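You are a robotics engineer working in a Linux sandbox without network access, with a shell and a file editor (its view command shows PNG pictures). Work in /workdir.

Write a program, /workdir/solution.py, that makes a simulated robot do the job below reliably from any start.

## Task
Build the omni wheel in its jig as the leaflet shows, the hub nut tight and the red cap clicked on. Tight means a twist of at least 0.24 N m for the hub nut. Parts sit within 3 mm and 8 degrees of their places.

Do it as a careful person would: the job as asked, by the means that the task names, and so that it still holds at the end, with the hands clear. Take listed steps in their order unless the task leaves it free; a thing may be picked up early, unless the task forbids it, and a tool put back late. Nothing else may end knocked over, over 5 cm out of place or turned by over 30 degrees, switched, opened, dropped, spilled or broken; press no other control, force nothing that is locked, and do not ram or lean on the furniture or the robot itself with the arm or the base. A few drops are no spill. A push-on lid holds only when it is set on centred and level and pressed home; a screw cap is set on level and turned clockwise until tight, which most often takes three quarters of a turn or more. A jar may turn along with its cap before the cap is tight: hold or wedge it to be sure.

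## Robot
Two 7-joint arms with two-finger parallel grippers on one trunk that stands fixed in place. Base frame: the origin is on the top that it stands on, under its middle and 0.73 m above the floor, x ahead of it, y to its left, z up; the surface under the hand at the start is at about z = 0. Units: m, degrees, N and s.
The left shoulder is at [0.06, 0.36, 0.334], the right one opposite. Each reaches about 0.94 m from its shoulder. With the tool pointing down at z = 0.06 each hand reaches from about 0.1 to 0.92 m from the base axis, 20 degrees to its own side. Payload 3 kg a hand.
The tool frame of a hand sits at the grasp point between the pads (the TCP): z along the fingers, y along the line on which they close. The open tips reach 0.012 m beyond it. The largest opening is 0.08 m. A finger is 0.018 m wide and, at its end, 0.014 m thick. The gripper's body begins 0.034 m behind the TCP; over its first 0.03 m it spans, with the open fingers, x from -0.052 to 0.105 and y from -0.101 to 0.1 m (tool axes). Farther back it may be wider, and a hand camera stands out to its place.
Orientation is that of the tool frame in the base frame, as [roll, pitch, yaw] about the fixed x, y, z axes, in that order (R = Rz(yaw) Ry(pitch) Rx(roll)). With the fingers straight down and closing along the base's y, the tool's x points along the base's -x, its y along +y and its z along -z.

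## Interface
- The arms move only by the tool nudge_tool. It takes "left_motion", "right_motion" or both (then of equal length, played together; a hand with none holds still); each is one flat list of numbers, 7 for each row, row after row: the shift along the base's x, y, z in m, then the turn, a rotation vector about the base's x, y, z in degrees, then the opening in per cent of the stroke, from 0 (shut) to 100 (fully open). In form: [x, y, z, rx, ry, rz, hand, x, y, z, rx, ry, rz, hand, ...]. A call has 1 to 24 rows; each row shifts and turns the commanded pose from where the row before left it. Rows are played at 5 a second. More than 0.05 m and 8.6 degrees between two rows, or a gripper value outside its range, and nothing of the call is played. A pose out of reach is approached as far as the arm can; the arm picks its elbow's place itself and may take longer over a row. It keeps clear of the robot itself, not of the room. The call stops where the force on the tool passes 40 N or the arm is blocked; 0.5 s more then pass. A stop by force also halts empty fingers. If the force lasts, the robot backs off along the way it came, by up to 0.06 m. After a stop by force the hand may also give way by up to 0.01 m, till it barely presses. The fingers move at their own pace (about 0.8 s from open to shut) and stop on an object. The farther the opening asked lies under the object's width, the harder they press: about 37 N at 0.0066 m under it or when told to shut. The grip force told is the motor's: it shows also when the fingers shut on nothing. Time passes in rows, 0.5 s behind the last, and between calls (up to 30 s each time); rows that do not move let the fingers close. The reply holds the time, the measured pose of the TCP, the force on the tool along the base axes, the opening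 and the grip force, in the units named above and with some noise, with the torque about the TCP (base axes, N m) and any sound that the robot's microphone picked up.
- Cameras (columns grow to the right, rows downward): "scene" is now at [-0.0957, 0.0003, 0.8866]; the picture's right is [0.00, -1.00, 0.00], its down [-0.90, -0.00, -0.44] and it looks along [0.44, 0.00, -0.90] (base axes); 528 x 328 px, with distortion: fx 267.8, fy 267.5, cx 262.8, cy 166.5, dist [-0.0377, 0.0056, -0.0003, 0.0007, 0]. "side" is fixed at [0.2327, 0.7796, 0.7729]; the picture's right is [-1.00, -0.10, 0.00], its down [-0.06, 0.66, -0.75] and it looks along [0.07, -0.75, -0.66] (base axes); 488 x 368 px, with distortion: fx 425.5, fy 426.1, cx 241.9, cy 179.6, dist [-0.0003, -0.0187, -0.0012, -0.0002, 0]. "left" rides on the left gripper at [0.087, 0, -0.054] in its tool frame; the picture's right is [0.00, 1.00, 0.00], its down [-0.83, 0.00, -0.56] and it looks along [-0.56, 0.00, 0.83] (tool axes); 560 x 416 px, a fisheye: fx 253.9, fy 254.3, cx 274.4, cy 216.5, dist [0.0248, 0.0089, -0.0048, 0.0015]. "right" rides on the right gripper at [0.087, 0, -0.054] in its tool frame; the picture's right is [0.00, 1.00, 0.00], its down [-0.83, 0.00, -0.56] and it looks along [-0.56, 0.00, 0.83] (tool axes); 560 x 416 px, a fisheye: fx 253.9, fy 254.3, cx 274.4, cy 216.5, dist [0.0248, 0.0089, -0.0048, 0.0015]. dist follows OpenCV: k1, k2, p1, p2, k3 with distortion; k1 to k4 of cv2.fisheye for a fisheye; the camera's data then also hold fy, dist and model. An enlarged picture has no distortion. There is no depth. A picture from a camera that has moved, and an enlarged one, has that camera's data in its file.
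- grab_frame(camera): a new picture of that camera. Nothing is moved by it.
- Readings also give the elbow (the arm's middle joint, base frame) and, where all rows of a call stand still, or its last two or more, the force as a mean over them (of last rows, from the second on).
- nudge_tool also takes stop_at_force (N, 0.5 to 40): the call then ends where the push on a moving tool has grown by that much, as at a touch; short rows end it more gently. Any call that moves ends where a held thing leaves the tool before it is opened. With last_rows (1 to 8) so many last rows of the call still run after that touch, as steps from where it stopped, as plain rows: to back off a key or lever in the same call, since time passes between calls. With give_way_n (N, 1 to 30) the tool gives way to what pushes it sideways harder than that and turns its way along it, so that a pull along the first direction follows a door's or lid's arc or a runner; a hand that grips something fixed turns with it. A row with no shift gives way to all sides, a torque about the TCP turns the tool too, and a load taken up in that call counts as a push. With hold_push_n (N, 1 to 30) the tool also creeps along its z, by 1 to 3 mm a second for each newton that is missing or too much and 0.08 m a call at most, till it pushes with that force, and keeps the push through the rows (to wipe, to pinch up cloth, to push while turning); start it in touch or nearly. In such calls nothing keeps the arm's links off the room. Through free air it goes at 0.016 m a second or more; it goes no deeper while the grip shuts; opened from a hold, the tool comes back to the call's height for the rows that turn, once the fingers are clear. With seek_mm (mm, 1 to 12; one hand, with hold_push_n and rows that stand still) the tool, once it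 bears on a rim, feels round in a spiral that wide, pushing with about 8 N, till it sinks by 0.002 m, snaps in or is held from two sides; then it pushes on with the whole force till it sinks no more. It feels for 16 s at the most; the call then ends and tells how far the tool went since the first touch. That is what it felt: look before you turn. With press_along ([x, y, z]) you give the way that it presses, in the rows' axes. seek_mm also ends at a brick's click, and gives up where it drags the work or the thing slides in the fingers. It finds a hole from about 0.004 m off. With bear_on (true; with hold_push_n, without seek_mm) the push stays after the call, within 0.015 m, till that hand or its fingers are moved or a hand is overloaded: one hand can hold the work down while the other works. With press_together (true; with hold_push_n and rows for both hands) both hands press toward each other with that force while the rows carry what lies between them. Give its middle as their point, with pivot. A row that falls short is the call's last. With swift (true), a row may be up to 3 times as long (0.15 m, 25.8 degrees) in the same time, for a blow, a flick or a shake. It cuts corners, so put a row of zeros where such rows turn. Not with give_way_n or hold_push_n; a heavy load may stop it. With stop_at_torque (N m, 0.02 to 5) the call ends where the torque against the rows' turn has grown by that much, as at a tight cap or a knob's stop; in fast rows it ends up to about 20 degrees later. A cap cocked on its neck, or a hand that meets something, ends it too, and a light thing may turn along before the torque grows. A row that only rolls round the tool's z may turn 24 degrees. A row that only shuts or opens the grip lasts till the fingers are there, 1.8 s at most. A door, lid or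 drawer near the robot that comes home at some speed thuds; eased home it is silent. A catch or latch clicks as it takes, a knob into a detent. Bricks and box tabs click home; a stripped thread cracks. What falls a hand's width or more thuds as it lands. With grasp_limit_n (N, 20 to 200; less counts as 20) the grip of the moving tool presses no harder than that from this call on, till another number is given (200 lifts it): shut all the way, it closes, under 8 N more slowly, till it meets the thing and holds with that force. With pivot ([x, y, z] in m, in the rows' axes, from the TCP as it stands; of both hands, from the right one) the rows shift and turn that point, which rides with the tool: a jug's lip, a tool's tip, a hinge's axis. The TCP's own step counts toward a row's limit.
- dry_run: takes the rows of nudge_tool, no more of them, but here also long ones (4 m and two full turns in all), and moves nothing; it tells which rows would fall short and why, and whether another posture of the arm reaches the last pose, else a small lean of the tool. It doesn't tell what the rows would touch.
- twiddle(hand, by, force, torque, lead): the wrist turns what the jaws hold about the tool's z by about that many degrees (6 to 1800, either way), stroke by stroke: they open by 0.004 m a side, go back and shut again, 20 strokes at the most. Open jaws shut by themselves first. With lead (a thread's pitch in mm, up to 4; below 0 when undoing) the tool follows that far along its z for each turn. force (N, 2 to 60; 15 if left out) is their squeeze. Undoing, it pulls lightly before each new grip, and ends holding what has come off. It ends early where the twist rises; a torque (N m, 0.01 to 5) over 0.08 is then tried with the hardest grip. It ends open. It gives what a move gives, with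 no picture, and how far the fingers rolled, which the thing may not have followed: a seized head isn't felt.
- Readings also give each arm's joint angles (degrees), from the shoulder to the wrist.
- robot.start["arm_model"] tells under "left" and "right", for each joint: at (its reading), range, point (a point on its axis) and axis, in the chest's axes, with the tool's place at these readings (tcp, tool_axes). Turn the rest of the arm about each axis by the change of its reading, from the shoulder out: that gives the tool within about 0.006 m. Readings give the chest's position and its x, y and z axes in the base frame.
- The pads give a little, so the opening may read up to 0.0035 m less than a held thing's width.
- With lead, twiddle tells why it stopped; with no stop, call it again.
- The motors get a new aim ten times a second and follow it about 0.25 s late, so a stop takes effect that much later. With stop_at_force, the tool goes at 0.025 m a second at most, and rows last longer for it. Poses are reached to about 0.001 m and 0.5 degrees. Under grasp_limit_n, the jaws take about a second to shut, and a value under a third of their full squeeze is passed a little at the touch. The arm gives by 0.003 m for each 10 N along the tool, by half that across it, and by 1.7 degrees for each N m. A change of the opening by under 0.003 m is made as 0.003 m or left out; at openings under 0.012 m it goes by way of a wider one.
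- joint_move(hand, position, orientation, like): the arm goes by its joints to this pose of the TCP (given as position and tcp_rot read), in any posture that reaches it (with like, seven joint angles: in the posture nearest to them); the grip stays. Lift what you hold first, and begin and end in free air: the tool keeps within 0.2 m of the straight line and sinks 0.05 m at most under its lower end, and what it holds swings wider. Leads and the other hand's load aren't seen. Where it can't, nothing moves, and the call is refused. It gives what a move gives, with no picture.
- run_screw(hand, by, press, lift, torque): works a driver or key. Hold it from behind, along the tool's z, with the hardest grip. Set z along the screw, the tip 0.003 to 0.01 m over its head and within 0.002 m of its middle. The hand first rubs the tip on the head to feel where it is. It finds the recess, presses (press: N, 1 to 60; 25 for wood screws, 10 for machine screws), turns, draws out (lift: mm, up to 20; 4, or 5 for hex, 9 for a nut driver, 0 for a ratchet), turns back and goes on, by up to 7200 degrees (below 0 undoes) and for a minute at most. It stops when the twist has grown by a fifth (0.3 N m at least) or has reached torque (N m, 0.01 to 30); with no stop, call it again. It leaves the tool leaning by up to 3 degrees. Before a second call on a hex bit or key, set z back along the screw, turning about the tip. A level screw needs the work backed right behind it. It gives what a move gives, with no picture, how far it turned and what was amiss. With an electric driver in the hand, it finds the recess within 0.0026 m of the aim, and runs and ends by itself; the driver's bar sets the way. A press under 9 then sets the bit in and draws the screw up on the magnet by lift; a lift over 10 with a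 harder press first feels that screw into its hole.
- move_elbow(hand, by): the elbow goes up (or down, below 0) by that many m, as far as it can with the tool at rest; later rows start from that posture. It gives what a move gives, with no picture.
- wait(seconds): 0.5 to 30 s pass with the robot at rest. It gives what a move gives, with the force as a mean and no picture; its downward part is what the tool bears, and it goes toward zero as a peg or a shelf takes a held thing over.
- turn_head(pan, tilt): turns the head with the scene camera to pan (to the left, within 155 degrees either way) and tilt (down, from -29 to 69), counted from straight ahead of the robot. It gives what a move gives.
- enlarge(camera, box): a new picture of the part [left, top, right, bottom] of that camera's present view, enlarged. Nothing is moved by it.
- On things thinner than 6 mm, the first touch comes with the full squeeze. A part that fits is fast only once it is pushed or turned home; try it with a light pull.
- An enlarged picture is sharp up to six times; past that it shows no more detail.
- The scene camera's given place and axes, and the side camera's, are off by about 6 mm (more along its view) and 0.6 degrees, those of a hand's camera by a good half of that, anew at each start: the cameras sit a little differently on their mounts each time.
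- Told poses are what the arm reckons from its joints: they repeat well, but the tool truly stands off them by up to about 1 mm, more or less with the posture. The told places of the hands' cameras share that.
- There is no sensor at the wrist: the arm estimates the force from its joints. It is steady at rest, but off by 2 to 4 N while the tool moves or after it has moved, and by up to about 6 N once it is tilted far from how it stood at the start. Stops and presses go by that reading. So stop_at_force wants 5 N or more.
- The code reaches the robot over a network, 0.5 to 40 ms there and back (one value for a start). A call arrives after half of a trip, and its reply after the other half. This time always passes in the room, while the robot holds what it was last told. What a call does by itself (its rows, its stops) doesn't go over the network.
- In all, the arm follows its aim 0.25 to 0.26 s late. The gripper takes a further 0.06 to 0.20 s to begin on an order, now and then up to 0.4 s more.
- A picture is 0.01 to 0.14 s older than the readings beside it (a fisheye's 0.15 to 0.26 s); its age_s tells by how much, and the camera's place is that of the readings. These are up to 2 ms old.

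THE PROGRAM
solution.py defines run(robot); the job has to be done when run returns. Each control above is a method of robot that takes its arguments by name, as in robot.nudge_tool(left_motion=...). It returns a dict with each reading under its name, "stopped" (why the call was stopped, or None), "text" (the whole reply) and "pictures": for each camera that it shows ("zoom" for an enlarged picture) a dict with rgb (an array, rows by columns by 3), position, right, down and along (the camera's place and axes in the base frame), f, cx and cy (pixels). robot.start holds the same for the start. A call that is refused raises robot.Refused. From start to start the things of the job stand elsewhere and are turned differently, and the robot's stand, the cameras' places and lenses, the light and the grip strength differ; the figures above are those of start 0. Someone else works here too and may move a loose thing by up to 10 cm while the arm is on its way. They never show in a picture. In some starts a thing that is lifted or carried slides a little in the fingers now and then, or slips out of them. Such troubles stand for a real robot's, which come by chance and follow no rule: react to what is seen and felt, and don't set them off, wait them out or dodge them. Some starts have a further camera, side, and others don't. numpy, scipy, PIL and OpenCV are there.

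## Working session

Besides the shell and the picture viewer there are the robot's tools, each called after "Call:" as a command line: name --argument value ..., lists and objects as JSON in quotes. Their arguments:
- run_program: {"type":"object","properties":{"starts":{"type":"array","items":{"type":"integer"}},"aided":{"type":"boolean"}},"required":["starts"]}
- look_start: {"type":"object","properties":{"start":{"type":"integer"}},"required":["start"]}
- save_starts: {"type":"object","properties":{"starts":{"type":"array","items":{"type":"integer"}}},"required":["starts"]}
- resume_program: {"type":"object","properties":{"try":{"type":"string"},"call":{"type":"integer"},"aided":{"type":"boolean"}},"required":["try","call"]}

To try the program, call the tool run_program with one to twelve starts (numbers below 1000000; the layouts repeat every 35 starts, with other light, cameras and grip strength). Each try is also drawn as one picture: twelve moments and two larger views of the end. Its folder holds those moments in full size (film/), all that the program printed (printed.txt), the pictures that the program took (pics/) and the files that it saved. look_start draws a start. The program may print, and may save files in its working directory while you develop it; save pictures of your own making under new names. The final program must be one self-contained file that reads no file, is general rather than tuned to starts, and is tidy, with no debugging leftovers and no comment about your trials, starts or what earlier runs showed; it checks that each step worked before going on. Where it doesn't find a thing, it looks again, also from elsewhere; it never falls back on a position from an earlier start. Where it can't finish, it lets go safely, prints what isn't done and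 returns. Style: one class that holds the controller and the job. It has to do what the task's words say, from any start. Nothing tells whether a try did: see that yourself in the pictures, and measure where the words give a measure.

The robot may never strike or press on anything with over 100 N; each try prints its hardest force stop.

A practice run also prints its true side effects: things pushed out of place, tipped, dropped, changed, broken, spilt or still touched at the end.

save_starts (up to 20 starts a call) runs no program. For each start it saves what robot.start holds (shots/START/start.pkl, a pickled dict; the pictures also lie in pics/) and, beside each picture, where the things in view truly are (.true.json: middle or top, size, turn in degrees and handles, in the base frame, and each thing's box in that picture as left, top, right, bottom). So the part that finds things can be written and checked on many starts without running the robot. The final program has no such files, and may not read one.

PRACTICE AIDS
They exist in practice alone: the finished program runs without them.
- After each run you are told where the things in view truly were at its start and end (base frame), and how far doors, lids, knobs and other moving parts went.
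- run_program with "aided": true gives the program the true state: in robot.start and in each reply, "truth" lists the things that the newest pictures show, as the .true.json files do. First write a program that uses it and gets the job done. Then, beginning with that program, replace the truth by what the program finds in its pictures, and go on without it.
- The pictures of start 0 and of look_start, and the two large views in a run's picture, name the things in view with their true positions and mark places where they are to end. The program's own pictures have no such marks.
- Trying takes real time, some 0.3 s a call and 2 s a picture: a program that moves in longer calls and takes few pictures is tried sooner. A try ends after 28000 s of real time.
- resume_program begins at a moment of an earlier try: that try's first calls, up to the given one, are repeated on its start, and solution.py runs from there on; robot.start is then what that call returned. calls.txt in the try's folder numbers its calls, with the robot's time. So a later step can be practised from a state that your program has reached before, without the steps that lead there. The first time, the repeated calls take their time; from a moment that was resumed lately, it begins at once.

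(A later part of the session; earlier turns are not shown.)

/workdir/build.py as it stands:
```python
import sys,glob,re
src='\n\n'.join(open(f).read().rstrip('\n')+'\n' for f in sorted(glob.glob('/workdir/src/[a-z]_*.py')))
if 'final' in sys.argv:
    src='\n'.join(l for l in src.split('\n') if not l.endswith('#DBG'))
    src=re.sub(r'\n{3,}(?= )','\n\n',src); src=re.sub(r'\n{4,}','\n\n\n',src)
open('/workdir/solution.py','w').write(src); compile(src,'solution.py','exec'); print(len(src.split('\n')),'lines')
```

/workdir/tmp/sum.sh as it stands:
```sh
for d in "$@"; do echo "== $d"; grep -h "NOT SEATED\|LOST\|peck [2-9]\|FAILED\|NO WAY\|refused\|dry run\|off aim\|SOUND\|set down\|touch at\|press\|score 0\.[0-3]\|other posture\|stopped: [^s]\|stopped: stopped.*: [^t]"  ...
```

```bash
cd /workdir && cat src/f_job.py | sed -n 700,921p; cat src/e_parts.py
```

```text
        seen = self.measure(hand, load.part, self.tool(hand) @ load.pose,
                            spread(*slide, 0, 12, 0), spread(*slide, 1, 12, 2))
        if seen.score > 0.5 and seen.cover > 0.3:
            load.pose = inverse(seen.picture.tool) @ seen.pose
        return seen.score > 0.5 or seen.cover <= 0.3

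    def look_at_seat(self, hand, step):
        """Measures the thing that takes the part in the hand; returns the part's pose on it."""
        load, base = self.arms[hand].load, self.things[step.base]
        seen = self.measure(hand, base, base.pose, spread(3, 3, 0, 0, 0, 2), spread(2, 2, 0.3, 0.2, 0.2, 2))
        if seen.score > 0.4:
            self.put(base, seen.pose)
        return nearest_likeness(load.part.shape, base.pose @ step.seat, self.tool(hand) @ load.pose)

    def lower(self, hand, seat, depth):
        """Feeds the part in the hand down to a height over its seat. Where it meets an edge, it pecks
        round the spot at which it sank deepest. Tells whether it got there."""
        load = self.arms[hand].load

        def height():
            return (self.tool(hand) @ load.pose)[2, 3] - seat[2, 3]

        self.glide(hand, raised(seat, height()) @ inverse(load.pose))
        self.glide(hand, raised(seat, load.part.entry + 3 * MM) @ inverse(load.pose), stop_at_force=9)
        target, slack = seat, 3 * MM if load.part.name in ROLLERS else 1.5 * MM
        centre, lowest, count = seat, np.inf, 0
        for peck in range(14):
            self.glide(hand, raised(target, depth - 1.5 * MM) @ inverse(load.pose), 2 * MM, stop_at_force=7)
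            self.log("   peck", peck, "height", height() / MM, "err", ((self.tool(hand) @ load.pose)[:2, 3] - seat[:2, 3]) / MM, np.array(self.state[hand + "_force"]))  #DBG
            if not self.check_load(hand) or height() > depth + slack and not self.look_at_load(hand):
                return False
            if height() < depth + slack:
                return True
            if height() < lowest - 0.6 * MM:
                centre, lowest, count = target, height(), 0
            count += 1
            aside = 0.5 * np.sqrt(count) * spin(2, 137.5 * peck)[:2, 0]
            target = pose(*(aside * MM)) @ centre @ pose(yaw=0.8 * np.sin(2.1 * peck))
            self.rise(hand, 2 * MM)
            self.glide(hand, raised(target, height()) @ inverse(load.pose))
        return False

    def let_go(self, hand):
        arm = self.arms[hand]
        part = arm.load.part
        part.pose = self.tool(hand) @ arm.load.pose
        self.set_fingers(hand, arm.load.grip.opening)
        arm.load = None

    def bring_to_seat(self, hand, step):
        """Lowers the part in the hand onto its seat; returns that, or None if it does not get there."""
        load = self.arms[hand].load
        part, is_fastener = load.part, load.part.name in ("nut", "cap")
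        way = self.way_to_seat(hand, part, load.grip, step)
        self.log("fit", part.name, hand, *([way.tool, way.joints, way.cost] if way else []))  #DBG
        if not (way and self.travel(way)):
            return None
        slip = spread(2, 2, 6, 3, 3, 9) if is_fastener else spread(8, 2, 12, 3, 8, 9)
        for _ in range(3):
            if not (self.look_at_load(hand) and is_within(inverse(load.grip.pose), load.pose, slip)):
                return None
            seat = self.look_at_seat(hand, step)
            if self.lower(hand, seat, part.entry if is_fastener else part.let_go):
                return seat
            self.rise(hand, seat[2, 3] + part.hover - (self.tool(hand) @ load.pose)[2, 3])
        return None

    def push_home(self, hand, part, force, stir):
        """Presses on a part's highest point with the shut fingers, which stir round by so much."""
        top = max(carry(part.pose, part.tops), key=lambda point: point[2])
        near = [thing.name for thing in self.known() if thing.fixed] + [part.name]
        ways = [self.reach(hand, pose(*top, yaw) @ pose(z=12 * MM) @ DOWN, HOVER, 0, near) for yaw in range(0, 360, 15)]
        way = cheapest(ways)
        self.log("   push home", top / MM, way and way.tool)  #DBG
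        if way and self.travel(way):
            self.set_fingers(hand, 0)
            self.glide(hand, raised(way.tool, 3 * MM), stop_at_force=9)
            ring = np.vstack([np.zeros((4, 3)), stir * spin(2, np.arange(0, 360, 30))[..., 0], np.zeros((2, 3))])
            rows = np.pad(np.diff(ring, axis=0), ((0, 0), (0, 4)))
            self.act("nudge_tool", **{hand + "_motion": rows.ravel().tolist()}, hold_push_n=force)
            self.log("   pushed", self.tool(hand), np.array(self.state[hand + "_force"]))  #DBG
            self.arms[hand].aim = self.tool(hand)
            self.glide(hand, raised(way.tool, HOVER))
            self.set_fingers(hand, STROKE)

    def see_home(self, hand, part, seat, clicks):
        """Makes sure that a part sits in its seat, with a push if need be; tells whether it does.
        The cap should also have added to the clicks heard."""
        for attempt in range(4):
            seen = self.measure(hand, part, seat, spread(3, 3, 4, 0, 0, 4), spread(3, 3, 3, 3, 4, 4))
            if seen.score < 0.5:
                seen = self.measure(hand, part, raised(seat, part.entry / 2),
                                    spread(9, 9, 4 + part.entry / 2 / MM, 0, 0, 6), spread(9, 9, 30, 4, 4, 6))
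            if seen.score < 0.4:
                break
            part.pose = seen.pose
            is_silent = part.name == "cap" and self.clicks == clicks and not attempt
            if is_within(seat, seen.pose, part.leeway) and not is_silent:
                part.pose = pose(*seen.pose[:2, 3], seat[2, 3], yaw_of(seen.pose))
                return True
            self.log("NOT SEATED")  #DBG
            if attempt < 3:
                self.push_home(hand, part, *((30, 0) if part.name == "cap" else (7, (1.5 + 1.5 * attempt) * MM)))
        return False

    def fit_part(self, hand, step):
        """Sets the part in the hand on its seat; tells whether it is there."""
        load, clicks = self.arms[hand].load, self.clicks
        part, seat = load.part, self.bring_to_seat(hand, step)
        if seat is not None:
            goal = seat @ inverse(load.pose)
            if part.name == "nut":
                self.screw_on(hand, goal)
            else:
                if part.name == "cap":
                    self.glide(hand, raised(goal, -10 * MM), MM, stop_at_force=34)
                    self.log("   press", (self.tool(hand)[2, 3] - goal[2, 3]) / MM, np.array(self.state[hand + "_force"]))  #DBG
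                    self.glide(hand, goal)
                self.let_go(hand)
            self.rise(hand, goal[2, 3] + part.let_go + 50 * MM - self.arms[hand].aim[2, 3])
        elif self.check_load(hand):
            self.set_down(hand)
            return False
        else:
            seat = nearest_likeness(part.shape, self.things[step.base].pose @ step.seat, part.pose)
            if part.name == "nut" or apart(part.pose, seat) > 0.01:
                return False
            self.set_fingers(hand, load.grip.opening)
        part.fixed = self.see_home(hand, part, seat, clicks) and not (part.name == "nut" and self.twist < TIGHT_ENOUGH)
        part.astray = not part.fixed
        return part.fixed

    def turn_on(self, hand):
        """Turns the tool a little in the way that tightens; returns the twist that it feels."""
        self.glide(hand, self.arms[hand].aim @ pose(yaw=2))
        return self.state[hand + "_ft_torque"][2]

    def tighten(self, hand, wrist):
        """Turns the nut on with a hard grip, a little at a time, past this angle of the last joint;
        returns the highest twist that it bore."""
        opening, twists = self.arms[hand].opening, []
        self.roll(hand, np.clip(wrist, LOWEST[6] + 70, HIGHEST[6] - 70) - 50 * MIRROR[hand][1])
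        idle = np.median([self.turn_on(hand) for _ in range(5)])
        self.set_fingers(hand, 0)
        while len(twists) < 45 and max(twists, default=0) < TIGHT:
            twists.append(self.turn_on(hand) - idle)
        self.log("      twists", idle, np.rint(np.array(twists) * 100))  #DBG
        self.set_fingers(hand, opening)
        return max(twists)

    def screw_on(self, hand, goal):
        """Runs the nut down the stud, watching how far it has come, and tightens it."""
        arm, wrist = self.arms[hand], self.joints(hand)[6]
        nut, seat = arm.load.part, goal @ arm.load.pose
        self.glide(hand, raised(goal, nut.entry - 4 * MM), MM, stop_at_force=5)
        height = self.tool(hand)[2, 3] - goal[2, 3]
        self.log("   touch at", height / MM, np.array(self.state[hand + "_force"]))  #DBG
        centred = seat @ arm.load.grip.pose
        nut.pose, arm.opening, arm.load = seat, arm.load.grip.opening, None
        for _ in range(10):
            runs_freely = self.act("twiddle", hand=hand, by=720, force=20, torque=0.1, lead=1.5)
            arm.aim = self.tool(hand)
            self.log("   twiddle", arm.aim, self.state["fingers rolled"], self.state["strokes"], self.joints(hand))  #DBG
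            expected = raised(seat, max(height - 2 * MM, 0))
            seen = self.measure(hand, nut, expected, spread(3, 3, 5), spread(3, 3, 5, 1, 1))
            if seen.score < 0.3:
                return
            height = seen.pose[2, 3] - seat[2, 3]
            self.glide(hand, raised(nearest_likeness(nut.shape, centred, arm.aim), height))
            if not runs_freely and height < 1.5 * MM:
                self.twist = max(self.twist, self.tighten(hand, wrist))
                if self.twist >= TIGHT_ENOUGH:
                    return
        raise RuntimeError("the nut does not come tight")

    # -------------------------------------------------------------- the whole job

    def do_step(self, step):
        self.log("STEP", step.title)  #DBG
        for _ in range(25):
            way = self.choose(step)
            if not (way and self.pick(way)):
                continue
            if not way.is_final:
                self.set_down(way.hand)
            elif self.fit_part(way.hand, step):
                return
        raise RuntimeError(f"all tries with the {step.title} failed")

    def withdraw(self):
        """Lays down what the hands hold, if need be right where they are, and takes them out of the way."""
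        for hand in filter(self.check_load, HANDS):
            with suppress(RuntimeError, self.robot.Refused):
                self.set_down(hand)
            if self.check_load(hand):
                self.glide(hand, raised(self.arms[hand].aim, -self.tool(hand)[2, 3]), stop_at_force=6)
                self.let_go(hand)
                self.rise(hand, HOVER)
        self.park()

    def build(self):
        try:
            first = self.resume()  #DBG
            if first: self.take_stock = lambda: 0; self.to_do = self.to_do[max(first, 0):]  #DBG
            self.take_stock()
            while self.to_do:
                self.dump(15 - len(self.to_do))  #DBG
                if 15 - len(self.to_do) >= self.drops.get("until", 99): break  #DBG
                self.do_step(self.to_do[0])
                del self.to_do[0]
            print(f"The wheel is built; the nut bore a twist of {self.twist:.2f} N m.")
        except (RuntimeError, ValueError, self.robot.Refused) as trouble:
            import traceback; self.log("FAILED", trouble, traceback.format_exc())  #DBG
            print(f"Stopped: {trouble}. Not done: {', '.join(step.title for step in self.to_do)}.")
        try:
            self.withdraw()
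        except (RuntimeError, self.robot.Refused) as trouble:
            print(f"The hands are not parked: {trouble}.")


def run(robot):
    WheelBuilder(robot).build()
# ------------------------------------------------------------------ the parts and how to hold them

HANDS = ("left", "right")
STROKE = 80 * MM
HOVER = 60 * MM
RACK_SHIFT = 40 * MM
TABLE_LOW, TABLE_HIGH = np.array([-0.06, -0.62]), np.array([0.85, 0.7])
TABLE_GRID = list(itertools.product((0.2, 0.45, 0.7), (0, -0.25, 0.25, -0.5, 0.5)))
LEANS = (0, -20, 20, 32, 45, 56, 64)
TIGHT, TIGHT_ENOUGH = 0.45, 0.33  # N m: the twist to give the nut, and the least to make do with
METAL = ["grey", "black"]
NO_BELIEF = 0.3
ROLLERS = [f"roller {k + 1}" for k in range(8)]
SLOTS = [pose(x * MM, y * MM, 19.8 * MM) for y in (-38, 38) for x in (-78, -26, 26, 78)]


def make_grip(tips, width, opening, turn=0, lean=0, out=0):
    """A way to hold a part, with the fingertips at a height on it: the tool's pose in the
    part's frame, and the fingers' gap on the part and round it."""
    height = tips + 12 * np.cos(lean * DEG) + 9 * abs(np.sin(lean * DEG))
    return Record(pose=pose(yaw=turn) @ pose(out * MM, 0, height * MM) @ DOWN @ pose(pitch=lean),
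                  width=width * MM, opening=opening * MM, cost=abs(lean) / 20)


def make_thing(name, shape, colours=(), least=0.55, **more):
    """Something on the table. Belief is the score of the sighting that its pose comes from; under
    least it is only a guess. Misses are places where it was looked for in vain. Rests are the
    ways in which it may lie, the proper one first."""
    return Record(name=name, shape=shape, colours=colours, least=least, belief=NO_BELIEF, misses=[], pose=None,
                  slot=None, rests=[pose()], fixed=False, astray=False, **more)


def make_part(name, shape, colours, grips, movers, tops, hover, entry, let_go=0.0, leeway=2.4, least=0.58, righters=()):
    """A part of the wheel. The grips are those to fit it with; the movers only fetch it from a tight
    corner, and the righters stand it up; the tops are points to press it down by. Over its seat it is
    checked at the height hover, may first touch at entry, and is freed at let_go; once in, it may
    seem off by the leeway. Moves counts how often it was laid elsewhere."""
    return make_thing(name, shape, colours, least, grips=grips, movers=[*movers, *righters], righters=righters,
                      tops=np.array(tops) * MM, hover=hover * MM, entry=entry * MM, let_go=let_go * MM,
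                      leeway=spread(leeway, leeway, leeway, 5, 5, 5), moves=0)


def make_plate(colour, kind, height):
    """A carrier or a cover whose seat is at this height on the hub. The palm has to stay over the stud."""
    thick, tips, width, opening, least = (10.5, 11.5, 32, 52, 0.72) if kind == "cover" else (15.5, 3, 58, 74, 0.66)
    return make_part(f"{colour} {kind}", plate_shape(45 * (colour == "yellow"), kind == "cover"), [colour],
                     [make_grip(tips, width, opening)],
                     [make_grip(2, 41, 60, turn=45, lean=lean, out=48.8) for lean in LEANS],
                     list(itertools.product((-32, 32), (-32, 32), [thick])),
                     hover=137 - height, entry=80 - height, let_go=max(0.0, 49.5 - tips - height), least=least)


def make_things():
    """All the things by name, in the order in which they are best told apart."""
    things = [make_thing("leaflet", leaflet_shape(), least=0.45), make_thing("jig", jig_shape()),
              make_thing("rack", rack_shape(), movers=[make_grip(8, 36, 48, out=x) for x in (-52, 0, 52)]),
              make_plate("blue", "cover", 25.5), make_plate("yellow", "cover", 61.5),
              make_plate("blue", "carrier", 10), make_plate("yellow", "carrier", 46),
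              make_part("cap", cap_shape(), ["red"], [make_grip(3, 26, 46)],
                        [make_grip(2 + max(lean - 45, 0) / 3, 26, 44, lean=lean) for lean in LEANS],
                        [(0, 0, 14)], hover=40, entry=8),
              make_part("hub", hub_shape(), METAL, [make_grip(54, 16, 44, lean=lean) for lean in (0, -20, 20, 35)],
                        [make_grip(50, 16, 40, lean=-35)]
                        + [make_grip(35, 16, 40, lean=lean, out=4 * np.sign(lean)) for lean in (-130, -98, 98, 125)],
                        [(0, 0, 92.4)], hover=35, entry=8, leeway=4.0,
                        righters=[make_grip(46, 16, 40, lean=75, out=5)]),
              make_part("nut", nut_shape(), METAL, [make_grip(2, 35, 56)],
                        [make_grip(2, 35, 52, lean=lean) for lean in LEANS]
                        + [make_grip(14, 16, 34, lean=lean) for lean in LEANS[-2:]], [(0, 0, 21)], hover=50, entry=10)]
    for name, slot in zip(ROLLERS, SLOTS):
        things.append(make_part(name, roller_shape(), ["black"],
                                [make_grip(3.5, 38.6, 48, lean=lean) for lean in LEANS],
                                [make_grip(-6, 24, 36, turn=90, lean=lean) for lean in LEANS],
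                                [(0, 0, 12)], hover=80, entry=12))
        things[-1].slot, things[-1].rests = slot, [pose(z=12 * MM)]
    things = {thing.name: thing for thing in things}
    things["hub"].rests.append(pose(x=-0.04, z=19.2 * MM, pitch=98.1))
    return things


def make_steps():
    """The leaflet's steps in order: the parts that may serve, the thing that takes them, and their seat on it."""
    steps = [("hub", ["hub"], "jig", pose(z=8 * MM))]
    for colour, turn, height in (("blue", 0, 10), ("yellow", 45, 46)):
        carrier, cover = colour + " carrier", colour + " cover"
        steps.append((carrier, [carrier], "hub", pose(z=height * MM, yaw=turn)))
        steps += [(f"roller {k + 1} of the {carrier}", ROLLERS, carrier, pose(yaw=90 * k) @ pose(42 * MM, 0, 12.5 * MM))
                  for k in range(4)]
        steps.append((cover, [cover], carrier, pose(z=15.5 * MM)))
    steps += [("nut", ["nut"], "hub", pose(z=82 * MM)), ("cap", ["cap"], "nut", pose(z=13 * MM))]
    return [Record(title=title, parts=parts, base=base, seat=seat) for title, parts, base, seat in steps]


def likenesses(shape, place):
    """The poses in which a shape fills the same room."""
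    return [place @ pose(yaw=yaw) for yaw in range(0, 360, shape.period or 15)]


def nearest_likeness(shape, place, other):
    if not shape.period:
        return place @ pose(yaw=yaw_of(inverse(place) @ other))
    return min(likenesses(shape, place), key=lambda T: np.linalg.norm(twist_between(T, other)[3:]))


def room_at(points, things):
    """How far points are from the nearest of some things."""
    return np.min([thing.shape.distance(carry(inverse(thing.pose), points)) for thing in things], 0)


def cheapest(ways):
    return min(filter(None, ways), key=lambda way: way.cost, default=None)


def least_cost(ways):
    return cheapest(ways).cost if any(ways) else 30


def is_within(A, B, limits):
    return (np.abs(twist_between(A, B)) <= limits).all()
```

```bash
cd /workdir && bash tmp/sum.sh runs/032_start179 runs/032_start181 runs/032_start183 runs/032_start187 | head -80; echo; grep -n "STEP hub" -A45 runs/032_start157/log.txt | cut -c1-200 | head -70
```

```text
== runs/032_start179
 116.9      dry run: left hand would fall short: row 2, 3 (row 2: the arm would meet the robot's body; short by 0.006 m and 0.0 degrees; no clear posture reaches the last
 149.3    peck 2 height -1.49 err [0.5 0.7] [0.3 -1 -1.9]
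 441.5      dry run: left hand would fall short: row 2, 3, 4 (row 2: the arm would meet the robot's body; short by 0.004 m and 0.0 degrees; no clear posture reaches the l
 449.1      dry run: left hand would fall short: row 7 (row 7: the arm would meet the robot's body; short by 0.015 m and 0.0 degrees; no clear posture reaches the last po
 501.9      dry run: left hand would fall short: row 7 (row 7: the arm would meet the robot's body; short by 0.014 m and 0.0 degrees; no clear posture reaches the last po
 527.1      refused right [-63.2 12.7 8.8 156.3 -151.1 -27.3 -158.6] [-37.4 4.4 7.6 158.7 -113 -6.8 -119.4] it found no way there; nothing moved
 527.1      refused right [-63.2 12.7 8.8 156.3 -151.1 -27.3 -158.6] [-43.8 -1.9 5.8 157.9 -108 2.9 -103.1] it found no way there; nothing moved
 555.9      refused left [0.2 -45 0 125 0.1 100 0] [56 55 27.8 87.2 48.9 5 94] it found no way there; nothing moved
 557.1      refused left [49.5 32.5 22 92.1 36.2 25.1 93.9] [56 55 27.8 87.2 48.9 5 94] it found no way there; nothing moved
 641.8    touch at 9.08 [0.7 -1.1 2.6]
 802.2      stopped: the twist at the wrist rose to the torque asked for
 864.7      SOUND heard: snap snap
 864.7    press -0.44 [1 0.1 -2.6]
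== runs/032_start181
 115.1    peck 2 height -0.37 err [-0.1 0.1] [1 -1.6 4.2]
 594.0 set down nut (180.0 -160.0 0.0 | 0.0 0.0 0.0) [62.2 53.8 14.2 77.4 2.3 104.3 16] 0.89
 601.0      dry run: left hand would fall short: row 5 (row 5: the arm would meet the robot's body; short by 0.008 m and 0.0 degrees; no clear posture reaches the last po
 601.0 set down nut (180.0 -160.0 0.0 | 0.0 0.0 0.0) [42.8 69.7 52.6 72.3 -33 115.5 25] 1.89
 605.7      dry run: left hand would fall short: row 6 (row 6: the arm would meet the robot's body; short by 0.02 m and 0.0 degrees; no clear posture reaches the last pos
 605.7 set down nut (180.0 -160.0 0.0 | 0.0 0.0 0.0) [40.6 38.5 50.6 130.6 -103.4 77.3 -32] 2.05
 651.6    touch at 8.84 [0 -1.3 2.1]
 824.7      stopped: the twist at the wrist rose to the torque asked for
 887.8      SOUND heard: snap snap
 887.8    press -0.40 [-2.2 -4.6 26.3]
== runs/032_start183
 159.2      other posture right [57.9 1.7 -0 153.6 0 24.6 -31.4] [42.5 1.9 15.2 153.7 -0.9 24.4 -30.9]
 306.6      refused right [31 -18.7 -6.1 144.7 -15.7 93.7 -30.4] [89.1 23.3 2.6 130.8 -2.4 25.9 -20] it found no way there; nothing moved
 307.8      refused right [70 8.8 5.2 133.9 -5.3 47.2 -22.8] [88 18.5 3.8 131.4 -2.4 30.2 -20] it found no way there; nothing moved
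 309.0      refused right [82.3 10.7 1.4 132.2 -2.4 42 -22.4] [88 18.5 3.8 131.4 -2.4 30.2 -20] it found no way there; nothing moved
 309.0      refused right [82.3 10.7 1.4 132.2 -2.4 42 -22.4] [88 18.5 3.8 131.4 -2.4 30.2 -20] it found no way there; nothing moved
 310.4      refused right [79.5 8.7 -6.8 138.3 21.6 45 2.7] [89.1 23.3 2.6 130.8 -2.4 25.9 -20] it found no way there; nothing moved
 310.4      NO WAY right [79.5 8.7 -6.8 138.3 21.6 45 2.7] [89.1 23.3 2.6 130.8 -2.4 25.9 -20]
 327.0 set down yellow carrier (180.0 120.0 0.0 | 0.0 0.0 0.0) [73.3 24.2 -0 129.4 0 26.4 28.3] 0.48
 370.4    peck 2 height 1.08 err [-0.7 0] [-0.5 -0.5 1.7]
 477.4      refused left [58.4 9.1 7.8 141.5 -2.3 29.4 -65.5] [56.7 30.7 20.8 105.5 4.8 29.9 -44] it found no way there; nothing moved
 478.6      refused left [58 27.3 19.4 104.9 7.2 33.6 -44.8] [56.7 30.7 20.8 105.5 4.8 29.9 -44] it found no way there; nothing moved
 479.4      refused left [57.9 27.2 19.4 105.1 7.3 33.4 -45] [56.7 30.7 20.8 105.5 4.8 29.9 -44] it found no way there; nothing moved
 480.2      refused left [57.9 27.2 19.4 105.1 7.3 33.4 -44.9] [56.7 30.7 20.8 105.5 4.8 29.9 -44] it found no way there; nothing moved
 480.9      refused left [57.9 27.2 19.4 105.1 7.3 33.4 -44.9] [56.7 30.7 20.8 105.5 4.8 29.9 -44] it found no way there; nothing moved
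 480.9      NO WAY left [57.9 27.2 19.4 105.1 7.3 33.4 -44.9] [56.7 30.7 20.8 105.5 4.8 29.9 -44]
 579.6    touch at 9.82 [-0.2 0.4 0.3]
 750.1      stopped: the twist at the wrist rose to the torque asked for
 801.5      refused right [-64.4 14.9 39 151.8 149.8 -19 17.5] [-25.8 6.9 27.2 154.4 100.3 -2.9 19] it found no way there; nothing moved
 817.9      SOUND heard: snap snap
 817.9    press -0.79 [-2.5 -5.7 27.1]
== runs/032_start187
 133.2    peck 2 height 7.15 err [-0.6 0.1] [-2.2 -1 1.3]
 137.4    peck 3 height 8.01 err [0.4 -0.2] [-1.4 -0.3 0.3]
 141.7    peck 4 height 8.00 err [0.5 1.3] [-1.9 -2.8 0.5]
 145.9    peck 5 height 6.90 err [-0.7 -0.2] [-2.6 -2.2 0.2]
 150.1    peck 6 height 8.13 err [0.8 0.1] [-1.8 -1.8 1.9]
 154.0    peck 7 height 8.12 err [-0.1 1.9] [-0.7 -0.4 1.7]
 158.5    peck 8 height -0.04 err [-0.8 -0.3] [-1.9 -0.3 2.5]
 182.6 set down blue carrier (320.0 40.0 0.0 | 0.0 0.0 45.0) [62.5 31.4 -0 115.6 -19.7 75.4 -15.1] 0.55
 404.5 NOT SEATED
 443.7 set down yellow carrier (300.0 400.0 0.0 | 0.0 0.0 0.0) [-42.4 17.9 34.9 146.7 150.5 -21 -116] 2.10
 657.4 set down yellow cover (300.0 400.0 0.0 | 0.0 0.0 0.0) [-42.4 17.9 34.9 146.7 150.5 -21 -116] 2.11
 668.6      refused left [-34.7 12.4 14.3 147 58.7 3.6 -41] [-42.4 17.9 34.9 146.7 150.5 -21 -116] it found no way there; nothing moved
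 752.4    touch at 9.12 [-0.6 -1.7 0.7]
 921.0      stopped: the twist at the wrist rose to the torque asked for
 977.7      SOUND heard: snap snap
 977.7    press -0.29 [-3.1 -8.1 20.7]

24:  76.1 STEP hub
25-  76.1 pick hub left (145.9 -253.7 68.4 | 180.0 20.0 52.7) [47.8 29.5 32.5 122 0.9 19.9 -53] 4.43
26-  88.4    see hub (146.6 -256.0 0.1 | 0.0 0.0 55.4) off [-1.4 -1.9 0.1 0 0 2.7] score 0.73 cover 1.00
27-  89.3      dry run: left hand would fall short: row 3, 4 (row 3: the arm would meet the robot's body; short by 0.009 m and 0.0 degrees; no clear posture reaches the last pose from here; it does wi
28-  90.0 pick hub left (146.6 -256.0 69.1 | 179.9 -35.0 -124.5) [39.4 33 43.3 125 35.9 8.1 94] 6.91
29-  90.0      via left (371.2 -245.2 205.1 | -175.3 30.0 106.7)
30-  98.2    see hub (146.6 -255.8 0.7 | -0.0 0.0 55.8) off [0.2 0.1 0.6 -0.1 0 0.4] score 0.60 cover 1.00
31- 103.1    see hub (146.1 -255.9 1.1 | -0.1 0.0 55.8) off [-0.4 0.3 0.4 -0 0 -0.1] score 0.66 cover 1.00
32- 104.3    gap 15.80 26.70
33- 106.8 fit hub left (331.1 100.2 77.0 | 180.0 -35.0 179.8) [33.1 11.1 2.6 140.6 22.1 59.8 19] 0.85
34- 106.8      via left (278.2 -95.2 160.0 | -179.8 -24.7 -156.2)
35- 111.3    see hub (331.5 100.4 41.9 | -0.1 -1.0 -0.5) off [0.8 0.1 -1.2 -0.2 -1.1 -0.3] score 0.63 cover 0.85
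36- 111.3    see jig (328.8 100.5 0.2 | 0.0 0.1 -0.3) off [-2.3 0.3 0.2 0 0.1 -0.1] score 0.62 cover 0.61
37- 115.5      stopped: stopped in row 5 (left hand): touch
38- 115.5    peck 0 height 7.48 err [0.1 -0.1] [1.7 0.4 1.5]
39- 116.5    see hub (327.6 100.1 17.7 | -0.3 0.0 -0.2) off [-1.4 -0.3 2.1 -0.1 -0.1 -0] score 0.69 cover 0.89
40- 119.5      stopped: stopped in row 3 (left hand): touch
41- 119.5    peck 1 height 9.14 err [0.4 -0.1] [3.4 0.5 2.1]
42- 120.5    see hub (328.7 100.2 17.1 | -0.2 -0.3 -0.2) off [-0.5 -0.1 -0.3 0.1 -0.3 0.1] score 0.65 cover 0.85
43- 123.8      stopped: stopped in row 4 (left hand): touch
44- 123.8    peck 2 height 8.22 err [0.2 0.2] [3.1 0.5 1.2]
45- 124.8    see hub (327.1 100.6 16.8 | -0.2 0.3 0.1) off [-1.9 -0 0.4 0 0.2 -0.1] score 0.68 cover 0.85
46- 127.9      stopped: stopped in row 3 (left hand): touch
47- 127.9    peck 3 height 8.40 err [-1 0.1] [2.7 0.5 1.5]
48- 128.9    see hub (327.1 100.7 16.7 | -0.0 0.7 -0.1) off [-0.7 0.1 0.1 0.2 0.5 -0.1] score 0.65 cover 0.84
49- 131.8      stopped: stopped in row 3 (left hand): touch
50- 131.8    peck 4 height 9.15 err [-0.4 1.2] [2 0.1 1.3]
51- 132.8    see hub (328.0 101.7 17.9 | 0.1 0.0 0.3) off [-0.4 -0 0.6 0.1 -0.1 0] score 0.69 cover 0.84
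52- 135.9      stopped: stopped in row 3 (left hand): touch
53- 135.9    peck 5 height 9.19 err [-1 0.4] [1.3 1.3 0.7]
54- 136.9    see hub (327.2 100.6 17.3 | 0.1 -0.3 1.2) off [-0.6 -0.2 -0.1 0 -0.3 0.2] score 0.66 cover 0.90
55- 140.1      stopped: stopped in row 4 (left hand): touch
56- 140.1    peck 6 height 8.62 err [0.4 0.2] [2.9 0.1 2.1]
57- 141.1    see hub (328.0 100.3 17.2 | -0.1 0.6 -0.4) off [-1.2 -0.4 0.4 -0.1 0.2 0] score 0.69 cover 0.90
58- 144.1      stopped: stopped in row 3 (left hand): touch
59- 144.1    peck 7 height 9.66 err [-0.3 1.2] [1.7 0.4 1.9]
60- 145.1    see hub (327.8 101.7 18.5 | 0.0 0.2 0.7) off [-0.7 0.1 0.7 0 0.2 0.1] score 0.69 cover 0.85
61- 148.2      stopped: stopped in row 4 (left hand): touch
62- 148.2    peck 8 height 9.84 err [-1.2 -0.5] [1.9 1 2.4]
63- 149.2    see hub (326.6 99.5 17.1 | -0.0 0.3 1.1) off [-1 -0.4 -0.9 -0 0.1 0.1] score 0.68 cover 0.90
64- 152.3      stopped: stopped in row 4 (left hand): touch
65- 152.3    peck 9 height 8.68 err [1.1 0.6] [0.9 1.2 2]
66- 153.3    see hub (329.2 100.8 16.9 | -0.0 -0.0 -0.3) off [-0.8 -0.2 0.1 -0 -0.2 0.1] score 0.67 cover 0.86
67- 156.6      stopped: stopped in row 4 (left hand): touch
68- 156.6    peck 10 height 8.66 err [-1.6 0.6] [-0.8 1.2 1.4]
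69- 157.6    see hub (326.2 100.9 17.8 | -0.1 0.3 0.4) off [-1 -0.1 1 -0.1 0.3 -0] score 0.70 cover 0.85
```

```bash
cd /workdir && cat src/b_shapes.py
```

```text
# ------------------------------------------------------------------ shapes, in millimetres

def line(a, b, pitch=2.0):
    """Edge samples: rows of a point and the edge's direction there."""
    a, b = np.array(a, float), np.array(b, float)
    count = max(2, int(np.linalg.norm(b - a) / pitch))
    points = a + (np.arange(count)[:, None] + 1) / (count + 1) * (b - a)
    return np.hstack([points, np.tile(unit(b - a), (count, 1))])


def arc(radius, z, pitch=2.0, first=0, last=360, x=0, y=0):
    count = max(8, int(radius * (last - first) * DEG / pitch))
    angle = np.radians(first + (np.arange(count) + 0.5) / count * (last - first))
    c, s = np.cos(angle), np.sin(angle)
    return np.stack([x + radius * c, y + radius * s, z + 0 * c, -s, c, 0 * c], 1)


def moved(edges, T):
    return np.hstack([carry(T, edges[:, :3] * MM) / MM, edges[:, 3:] @ T[:3, :3].T])


def fourfold(*edges):
    return np.vstack([moved(np.vstack(edges), pose(yaw=90 * k)) for k in range(4)])


def square(half, z, pitch=2.0):
    return fourfold(line((half, -half, z), (half, half, z), pitch))


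def contour(heights, radii, eye):
    """The two sides of a round body about z, as the eye sees them."""
    radii = radii + 0 * heights
    slope = np.gradient(radii, heights)
    cosine = (radii + slope * (eye[2] - heights)) / max(np.hypot(eye[0], eye[1]), 1e-6)
    sides = []
    for sign in (1, -1):
        angle = np.arctan2(eye[1], eye[0]) + sign * np.arccos(np.clip(cosine, -1, 1))
        points = np.stack([radii * np.cos(angle), radii * np.sin(angle), heights], 1)
        sides.append(np.hstack([points, unit(np.gradient(points, axis=0))])[np.abs(cosine) < 1])
    return np.vstack(sides)


def outside(*excess):
    """The signed distance from a body, given by how far a point lies beyond each of its bounds."""
    return np.sqrt(sum(np.maximum(e, 0) ** 2 for e in excess)) + np.minimum(np.max(excess, 0), 0)


def block(P, x, y, low, high):
    return outside(np.abs(P[..., 0]) - x, np.abs(P[..., 1]) - y, np.maximum(low - P[..., 2], P[..., 2] - high))


def drum(P, radius, low, high):
    return outside(np.hypot(P[..., 0], P[..., 1]) - radius, np.maximum(low - P[..., 2], P[..., 2] - high))


def make_shape(edges, solid, rounds=(), period=90, front=None):
    """A rigid body: its sharp edges, its signed distance, its round sides (heights, radii, pose),
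    the turn about z after which it looks the same (0 for a round one) and the side to see it from."""
    edges = np.vstack(edges)
    points = edges[:, :3] * MM
    middle = (points.min(0) + points.max(0)) / 2
    return Record(edges=edges, points=points, rounds=rounds, period=period, front=front, middle=middle,
                  radius=np.linalg.norm(points - middle, axis=1).max(),
                  distance=lambda P: solid(P / MM) * MM)


def joined(members, period):
    """One shape made of shapes at poses."""
    inward = [(shape, inverse(place)) for shape, place in members]
    return make_shape([moved(shape.edges, place) for shape, place in members],
                      lambda P: np.min([shape.distance(carry(T, P * MM)) for shape, T in inward], 0) / MM,
                      [(heights, radii, place @ T) for shape, place in members for heights, radii, T in shape.rounds],
                      period)


def hidden_by(shape, points, eye):
    """Which of the points the body hides from the eye."""
    ray, gone = unit(eye - points), np.full(len(points), 0.8 * MM)
    hidden, going = np.zeros(len(points), bool), np.arange(len(points))
    end = np.minimum(np.linalg.norm(eye - points, axis=1), ((shape.middle - points) * ray).sum(1) + shape.radius)
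    while len(going):
        gap = shape.distance(points[going] + gone[going, None] * ray[going])
        hidden[going] = gap < -0.08 * MM
        gone[going] += np.maximum(gap, 0.03 * shape.radius)
        going = going[~hidden[going] & (gone[going] < end[going])]
    return hidden


def outline(shape, eye, most=None):
    """The points and directions of the body's edges that the eye sees."""
    edges = np.vstack([shape.edges] + [moved(contour(heights, radii, carry(inverse(T), eye) / MM), T)
                                       for heights, radii, T in shape.rounds])
    edges = edges[::len(edges) // most + 1] if most else edges
    edges = edges[~hidden_by(shape, edges[:, :3] * MM, eye)]
    return edges[:, :3] * MM, edges[:, 3:]


def jig_shape():
    screws = fourfold(arc(3.8, 16.2, x=59.7, y=59.7))
    return make_shape([square(70, 15, 4), square(70, 0, 8), square(18.7, 15), screws],
                      lambda P: np.maximum(block(P, 70, 70, 0, 15), -block(P, 18.7, 18.7, 8, 20)))


def hub_shape():
    """A square foot, a square post and a threaded stud."""
    edges = [square(17.65, 9.3), square(18, 1), square(7.7, 79.7, 1), arc(4.15, 92.4, 1),
             fourfold(line((7.8, 7.8, 10), (7.8, 7.8, 79)))]

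    def solid(P):
        return np.min([block(P, 17.6, 17.6, 0, 9.3), block(P, 7.65, 7.65, 0, 79.7), drum(P, 4.15, 0, 92.4)], 0)

    return make_shape(edges, solid, [(np.arange(82, 91.0), 4.9, pose())])


def plate_shape(hole_turn, is_cover):
    """A disc with four bays and a square hole: a carrier has slots for the axles, a cover has a boss."""
    thick, top = (10.5, 20.5) if is_cover else (15.5, 15.5)
    edges = [moved(square(8.33, top, 1.5), pose(yaw=hole_turn))]
    for z, pitch in ((thick, 2.0), (0.1, 4.0)):
        edges.append(fourfold(line((29.05, -20, z), (29.05, 20, z), pitch), arc(53, z, pitch, 23, 67),
                              *[line((29, y, z), (49, y, z), pitch) for y in (-20, 20)]))
    if is_cover:
        edges += [arc(15.9, top), arc(15.9, thick)]
    else:
        for y in (-1, 1):
            edges.append(fourfold(line((39.2, 25.3 * y, top), (44.8, 25.3 * y, top), 1.5),
                                  *[line((x, 20 * y, top), (x, 25.3 * y, top), 1.5) for x in (39.2, 44.8)]))
    hole_axes = spin(2, hole_turn)

    def solid(P):
        far, near = np.abs(P[..., :2]).max(-1), np.abs(P[..., :2]).min(-1)
        body = np.maximum(drum(P, 53, 0, thick), -outside(29 - far, near - 20))
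        body = np.minimum(body, drum(P, 15.9, 0, top))
        return np.maximum(body, -block(P @ hole_axes, 8.4, 8.4, -50, 50))

    return make_shape(edges, solid)


def roller_shape():
    """A barrel on an axle along y; its origin is its middle."""
    lying = pose(roll=-90)
    along = np.linspace(-18, 18, 25)

    def girth(y):
        return 12 - 3.5 * (y / 19.3) ** 2

    def solid(P):
        r, y = np.hypot(P[..., 0], P[..., 2]), np.abs(P[..., 1])
        return np.minimum(outside(r + 0.1 - girth(np.minimum(y, 19.3)), y - 19.2), outside(r - 2.4, y - 24.1))

    ends = [moved(arc(r, sign * y, 1.5), lying) for r, y in ((8.45, 19.2), (2.5, 24.1)) for sign in (1, -1)]
    axle = [(sign * np.arange(20.5, 24), 2.5, lying) for sign in (1, -1)]
    return make_shape(ends, solid, [(along, girth(along), lying)] + axle, period=180)


def nut_shape():
    """A knurled nut with a knob for the cap."""
    return make_shape([arc(17.4, 13), arc(17.7, 0.2), arc(7, 21, 1.5), arc(8, 20, 1.5)],
                      lambda P: np.minimum(drum(P, 17.4, 0, 13), drum(P, 8, 0, 20)),
                      [(np.arange(1, 13.0, 2), 17.8, pose()), (np.arange(14, 20.0, 1.5), 8.0, pose())], period=0)


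def cap_shape():
    return make_shape([arc(12.45, 14.1, 1.5), arc(13, 0, 1.5)], lambda P: drum(P, 12.45, 0, 14.1),
                      [(np.arange(1.5, 13.0, 1.5), 13.0, pose())], period=0)


def rack_shape():
    """The rollers' holder: two pairs of rails along x on a board."""
    rails = [(sign * near, sign * (near + 5)) for near in (13, 58) for sign in (1, -1)]
    edges = [line((-99.5, y, 22), (99.5, y, 22), 5) for rail in rails for y in rail]
    edges += [line((x, a, 22), (x, b, 22), 1.0) for a, b in rails for x in (-99.5, 99.5)]
    edges += [line((x, -58, 3), (x, 58, 3), 2) for x in (-99.5, 99.5)]

    def solid(P):
        folded = np.stack([P[..., 0], np.abs(np.abs(P[..., 1]) - 38) - 22.5, P[..., 2]], -1)
        return np.minimum(block(folded, 99.4, 2.4, 0, 21.9), block(P, 99.4, 65, 0, 2.9))

    return make_shape(edges, solid, period=180)


def leaflet_shape():
    """A board that leans back on its stand and faces -y, with the lines of its print."""
    face = spin(0, 60)

    def on_face(*corners):
        corners = [face @ (x, y, 0) + (0, -96.5, 1) for x, y in corners]
        return [line(a, b, 6) for a, b in zip(corners, corners[1:])]

    edges = on_face((-209, 0), (209, 0), (209, 304), (-209, 304), (-209, 0))
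    for x in np.linspace(-200.5, 200.5, 5):
        edges += on_face((x, 10), (x, 274))
    for y in np.linspace(10, 274, 4):
        edges += on_face((-200, y), (200, y))
    edges += on_face((116, 13), (184, 13), (184, 83), (116, 83), (116, 13))
    edges += on_face((-168, 263), (-106, 242), (-131, 199), (-196, 218), (-168, 263))
    return make_shape(edges, lambda P: np.maximum(block(P, 210, 96.5, 0, 265), (P + (0, 96.5, 0)) @ face[:, 2]),
                      period=360, front=np.array([0, -1, 0]))


def fingers_shape(gap):
    """The two fingers in the tool's frame, as something that blocks the view."""
    half = gap / 2 / MM

    def solid(P):
        y = np.abs(P[..., 1]) - half
        return outside(np.abs(P[..., 0]) - 10, np.maximum(-y, y - 17 + 0.25 * P[..., 2]), np.abs(P[..., 2] + 14) - 26)

    return make_shape([square(half + 25, z, 20) for z in (12, -40)], solid)
```

```bash
cd /workdir && cp -r src old/src6 && python3 build.py final && grep -n "DBG\|open(\|pickle\|import" solution.py; awk 'length>120' solution.py | wc -l; sed -n 1,30p solution.py; cp solution.py old/final_a.py
```

```text
1651 lines
6:import itertools
7:from contextlib import suppress
8:from types import SimpleNamespace as Record
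10:import cv2
11:import numpy as np
12:from scipy.optimize import least_squares
13:from scipy.sparse.csgraph import dijkstra
14:from scipy.spatial.transform import Rotation
0
"""Builds the omni wheel of the leaflet in its jig.

Lengths are in metres and angles in degrees, except that shapes are drawn in millimetres.
A pose is a 4 x 4 matrix; a twist is a shift and a rotation vector (in radians) in one array.
"""
import itertools
from contextlib import suppress
from types import SimpleNamespace as Record

import cv2
import numpy as np
from scipy.optimize import least_squares
from scipy.sparse.csgraph import dijkstra
from scipy.spatial.transform import Rotation

MM = 0.001
DEG = np.pi / 180


# ------------------------------------------------------------------ poses

def spin(axis, degrees):
    """Rotation matrices about the x (0), y (1) or z (2) axis."""
    angle = np.radians(np.asarray(degrees, float))
    i, j = (axis + 1) % 3, (axis + 2) % 3
    out = np.zeros(angle.shape + (3, 3))
    out[..., axis, axis] = 1
    out[..., i, i] = out[..., j, j] = np.cos(angle)
    out[..., j, i] = np.sin(angle)
    out[..., i, j] = -np.sin(angle)
```

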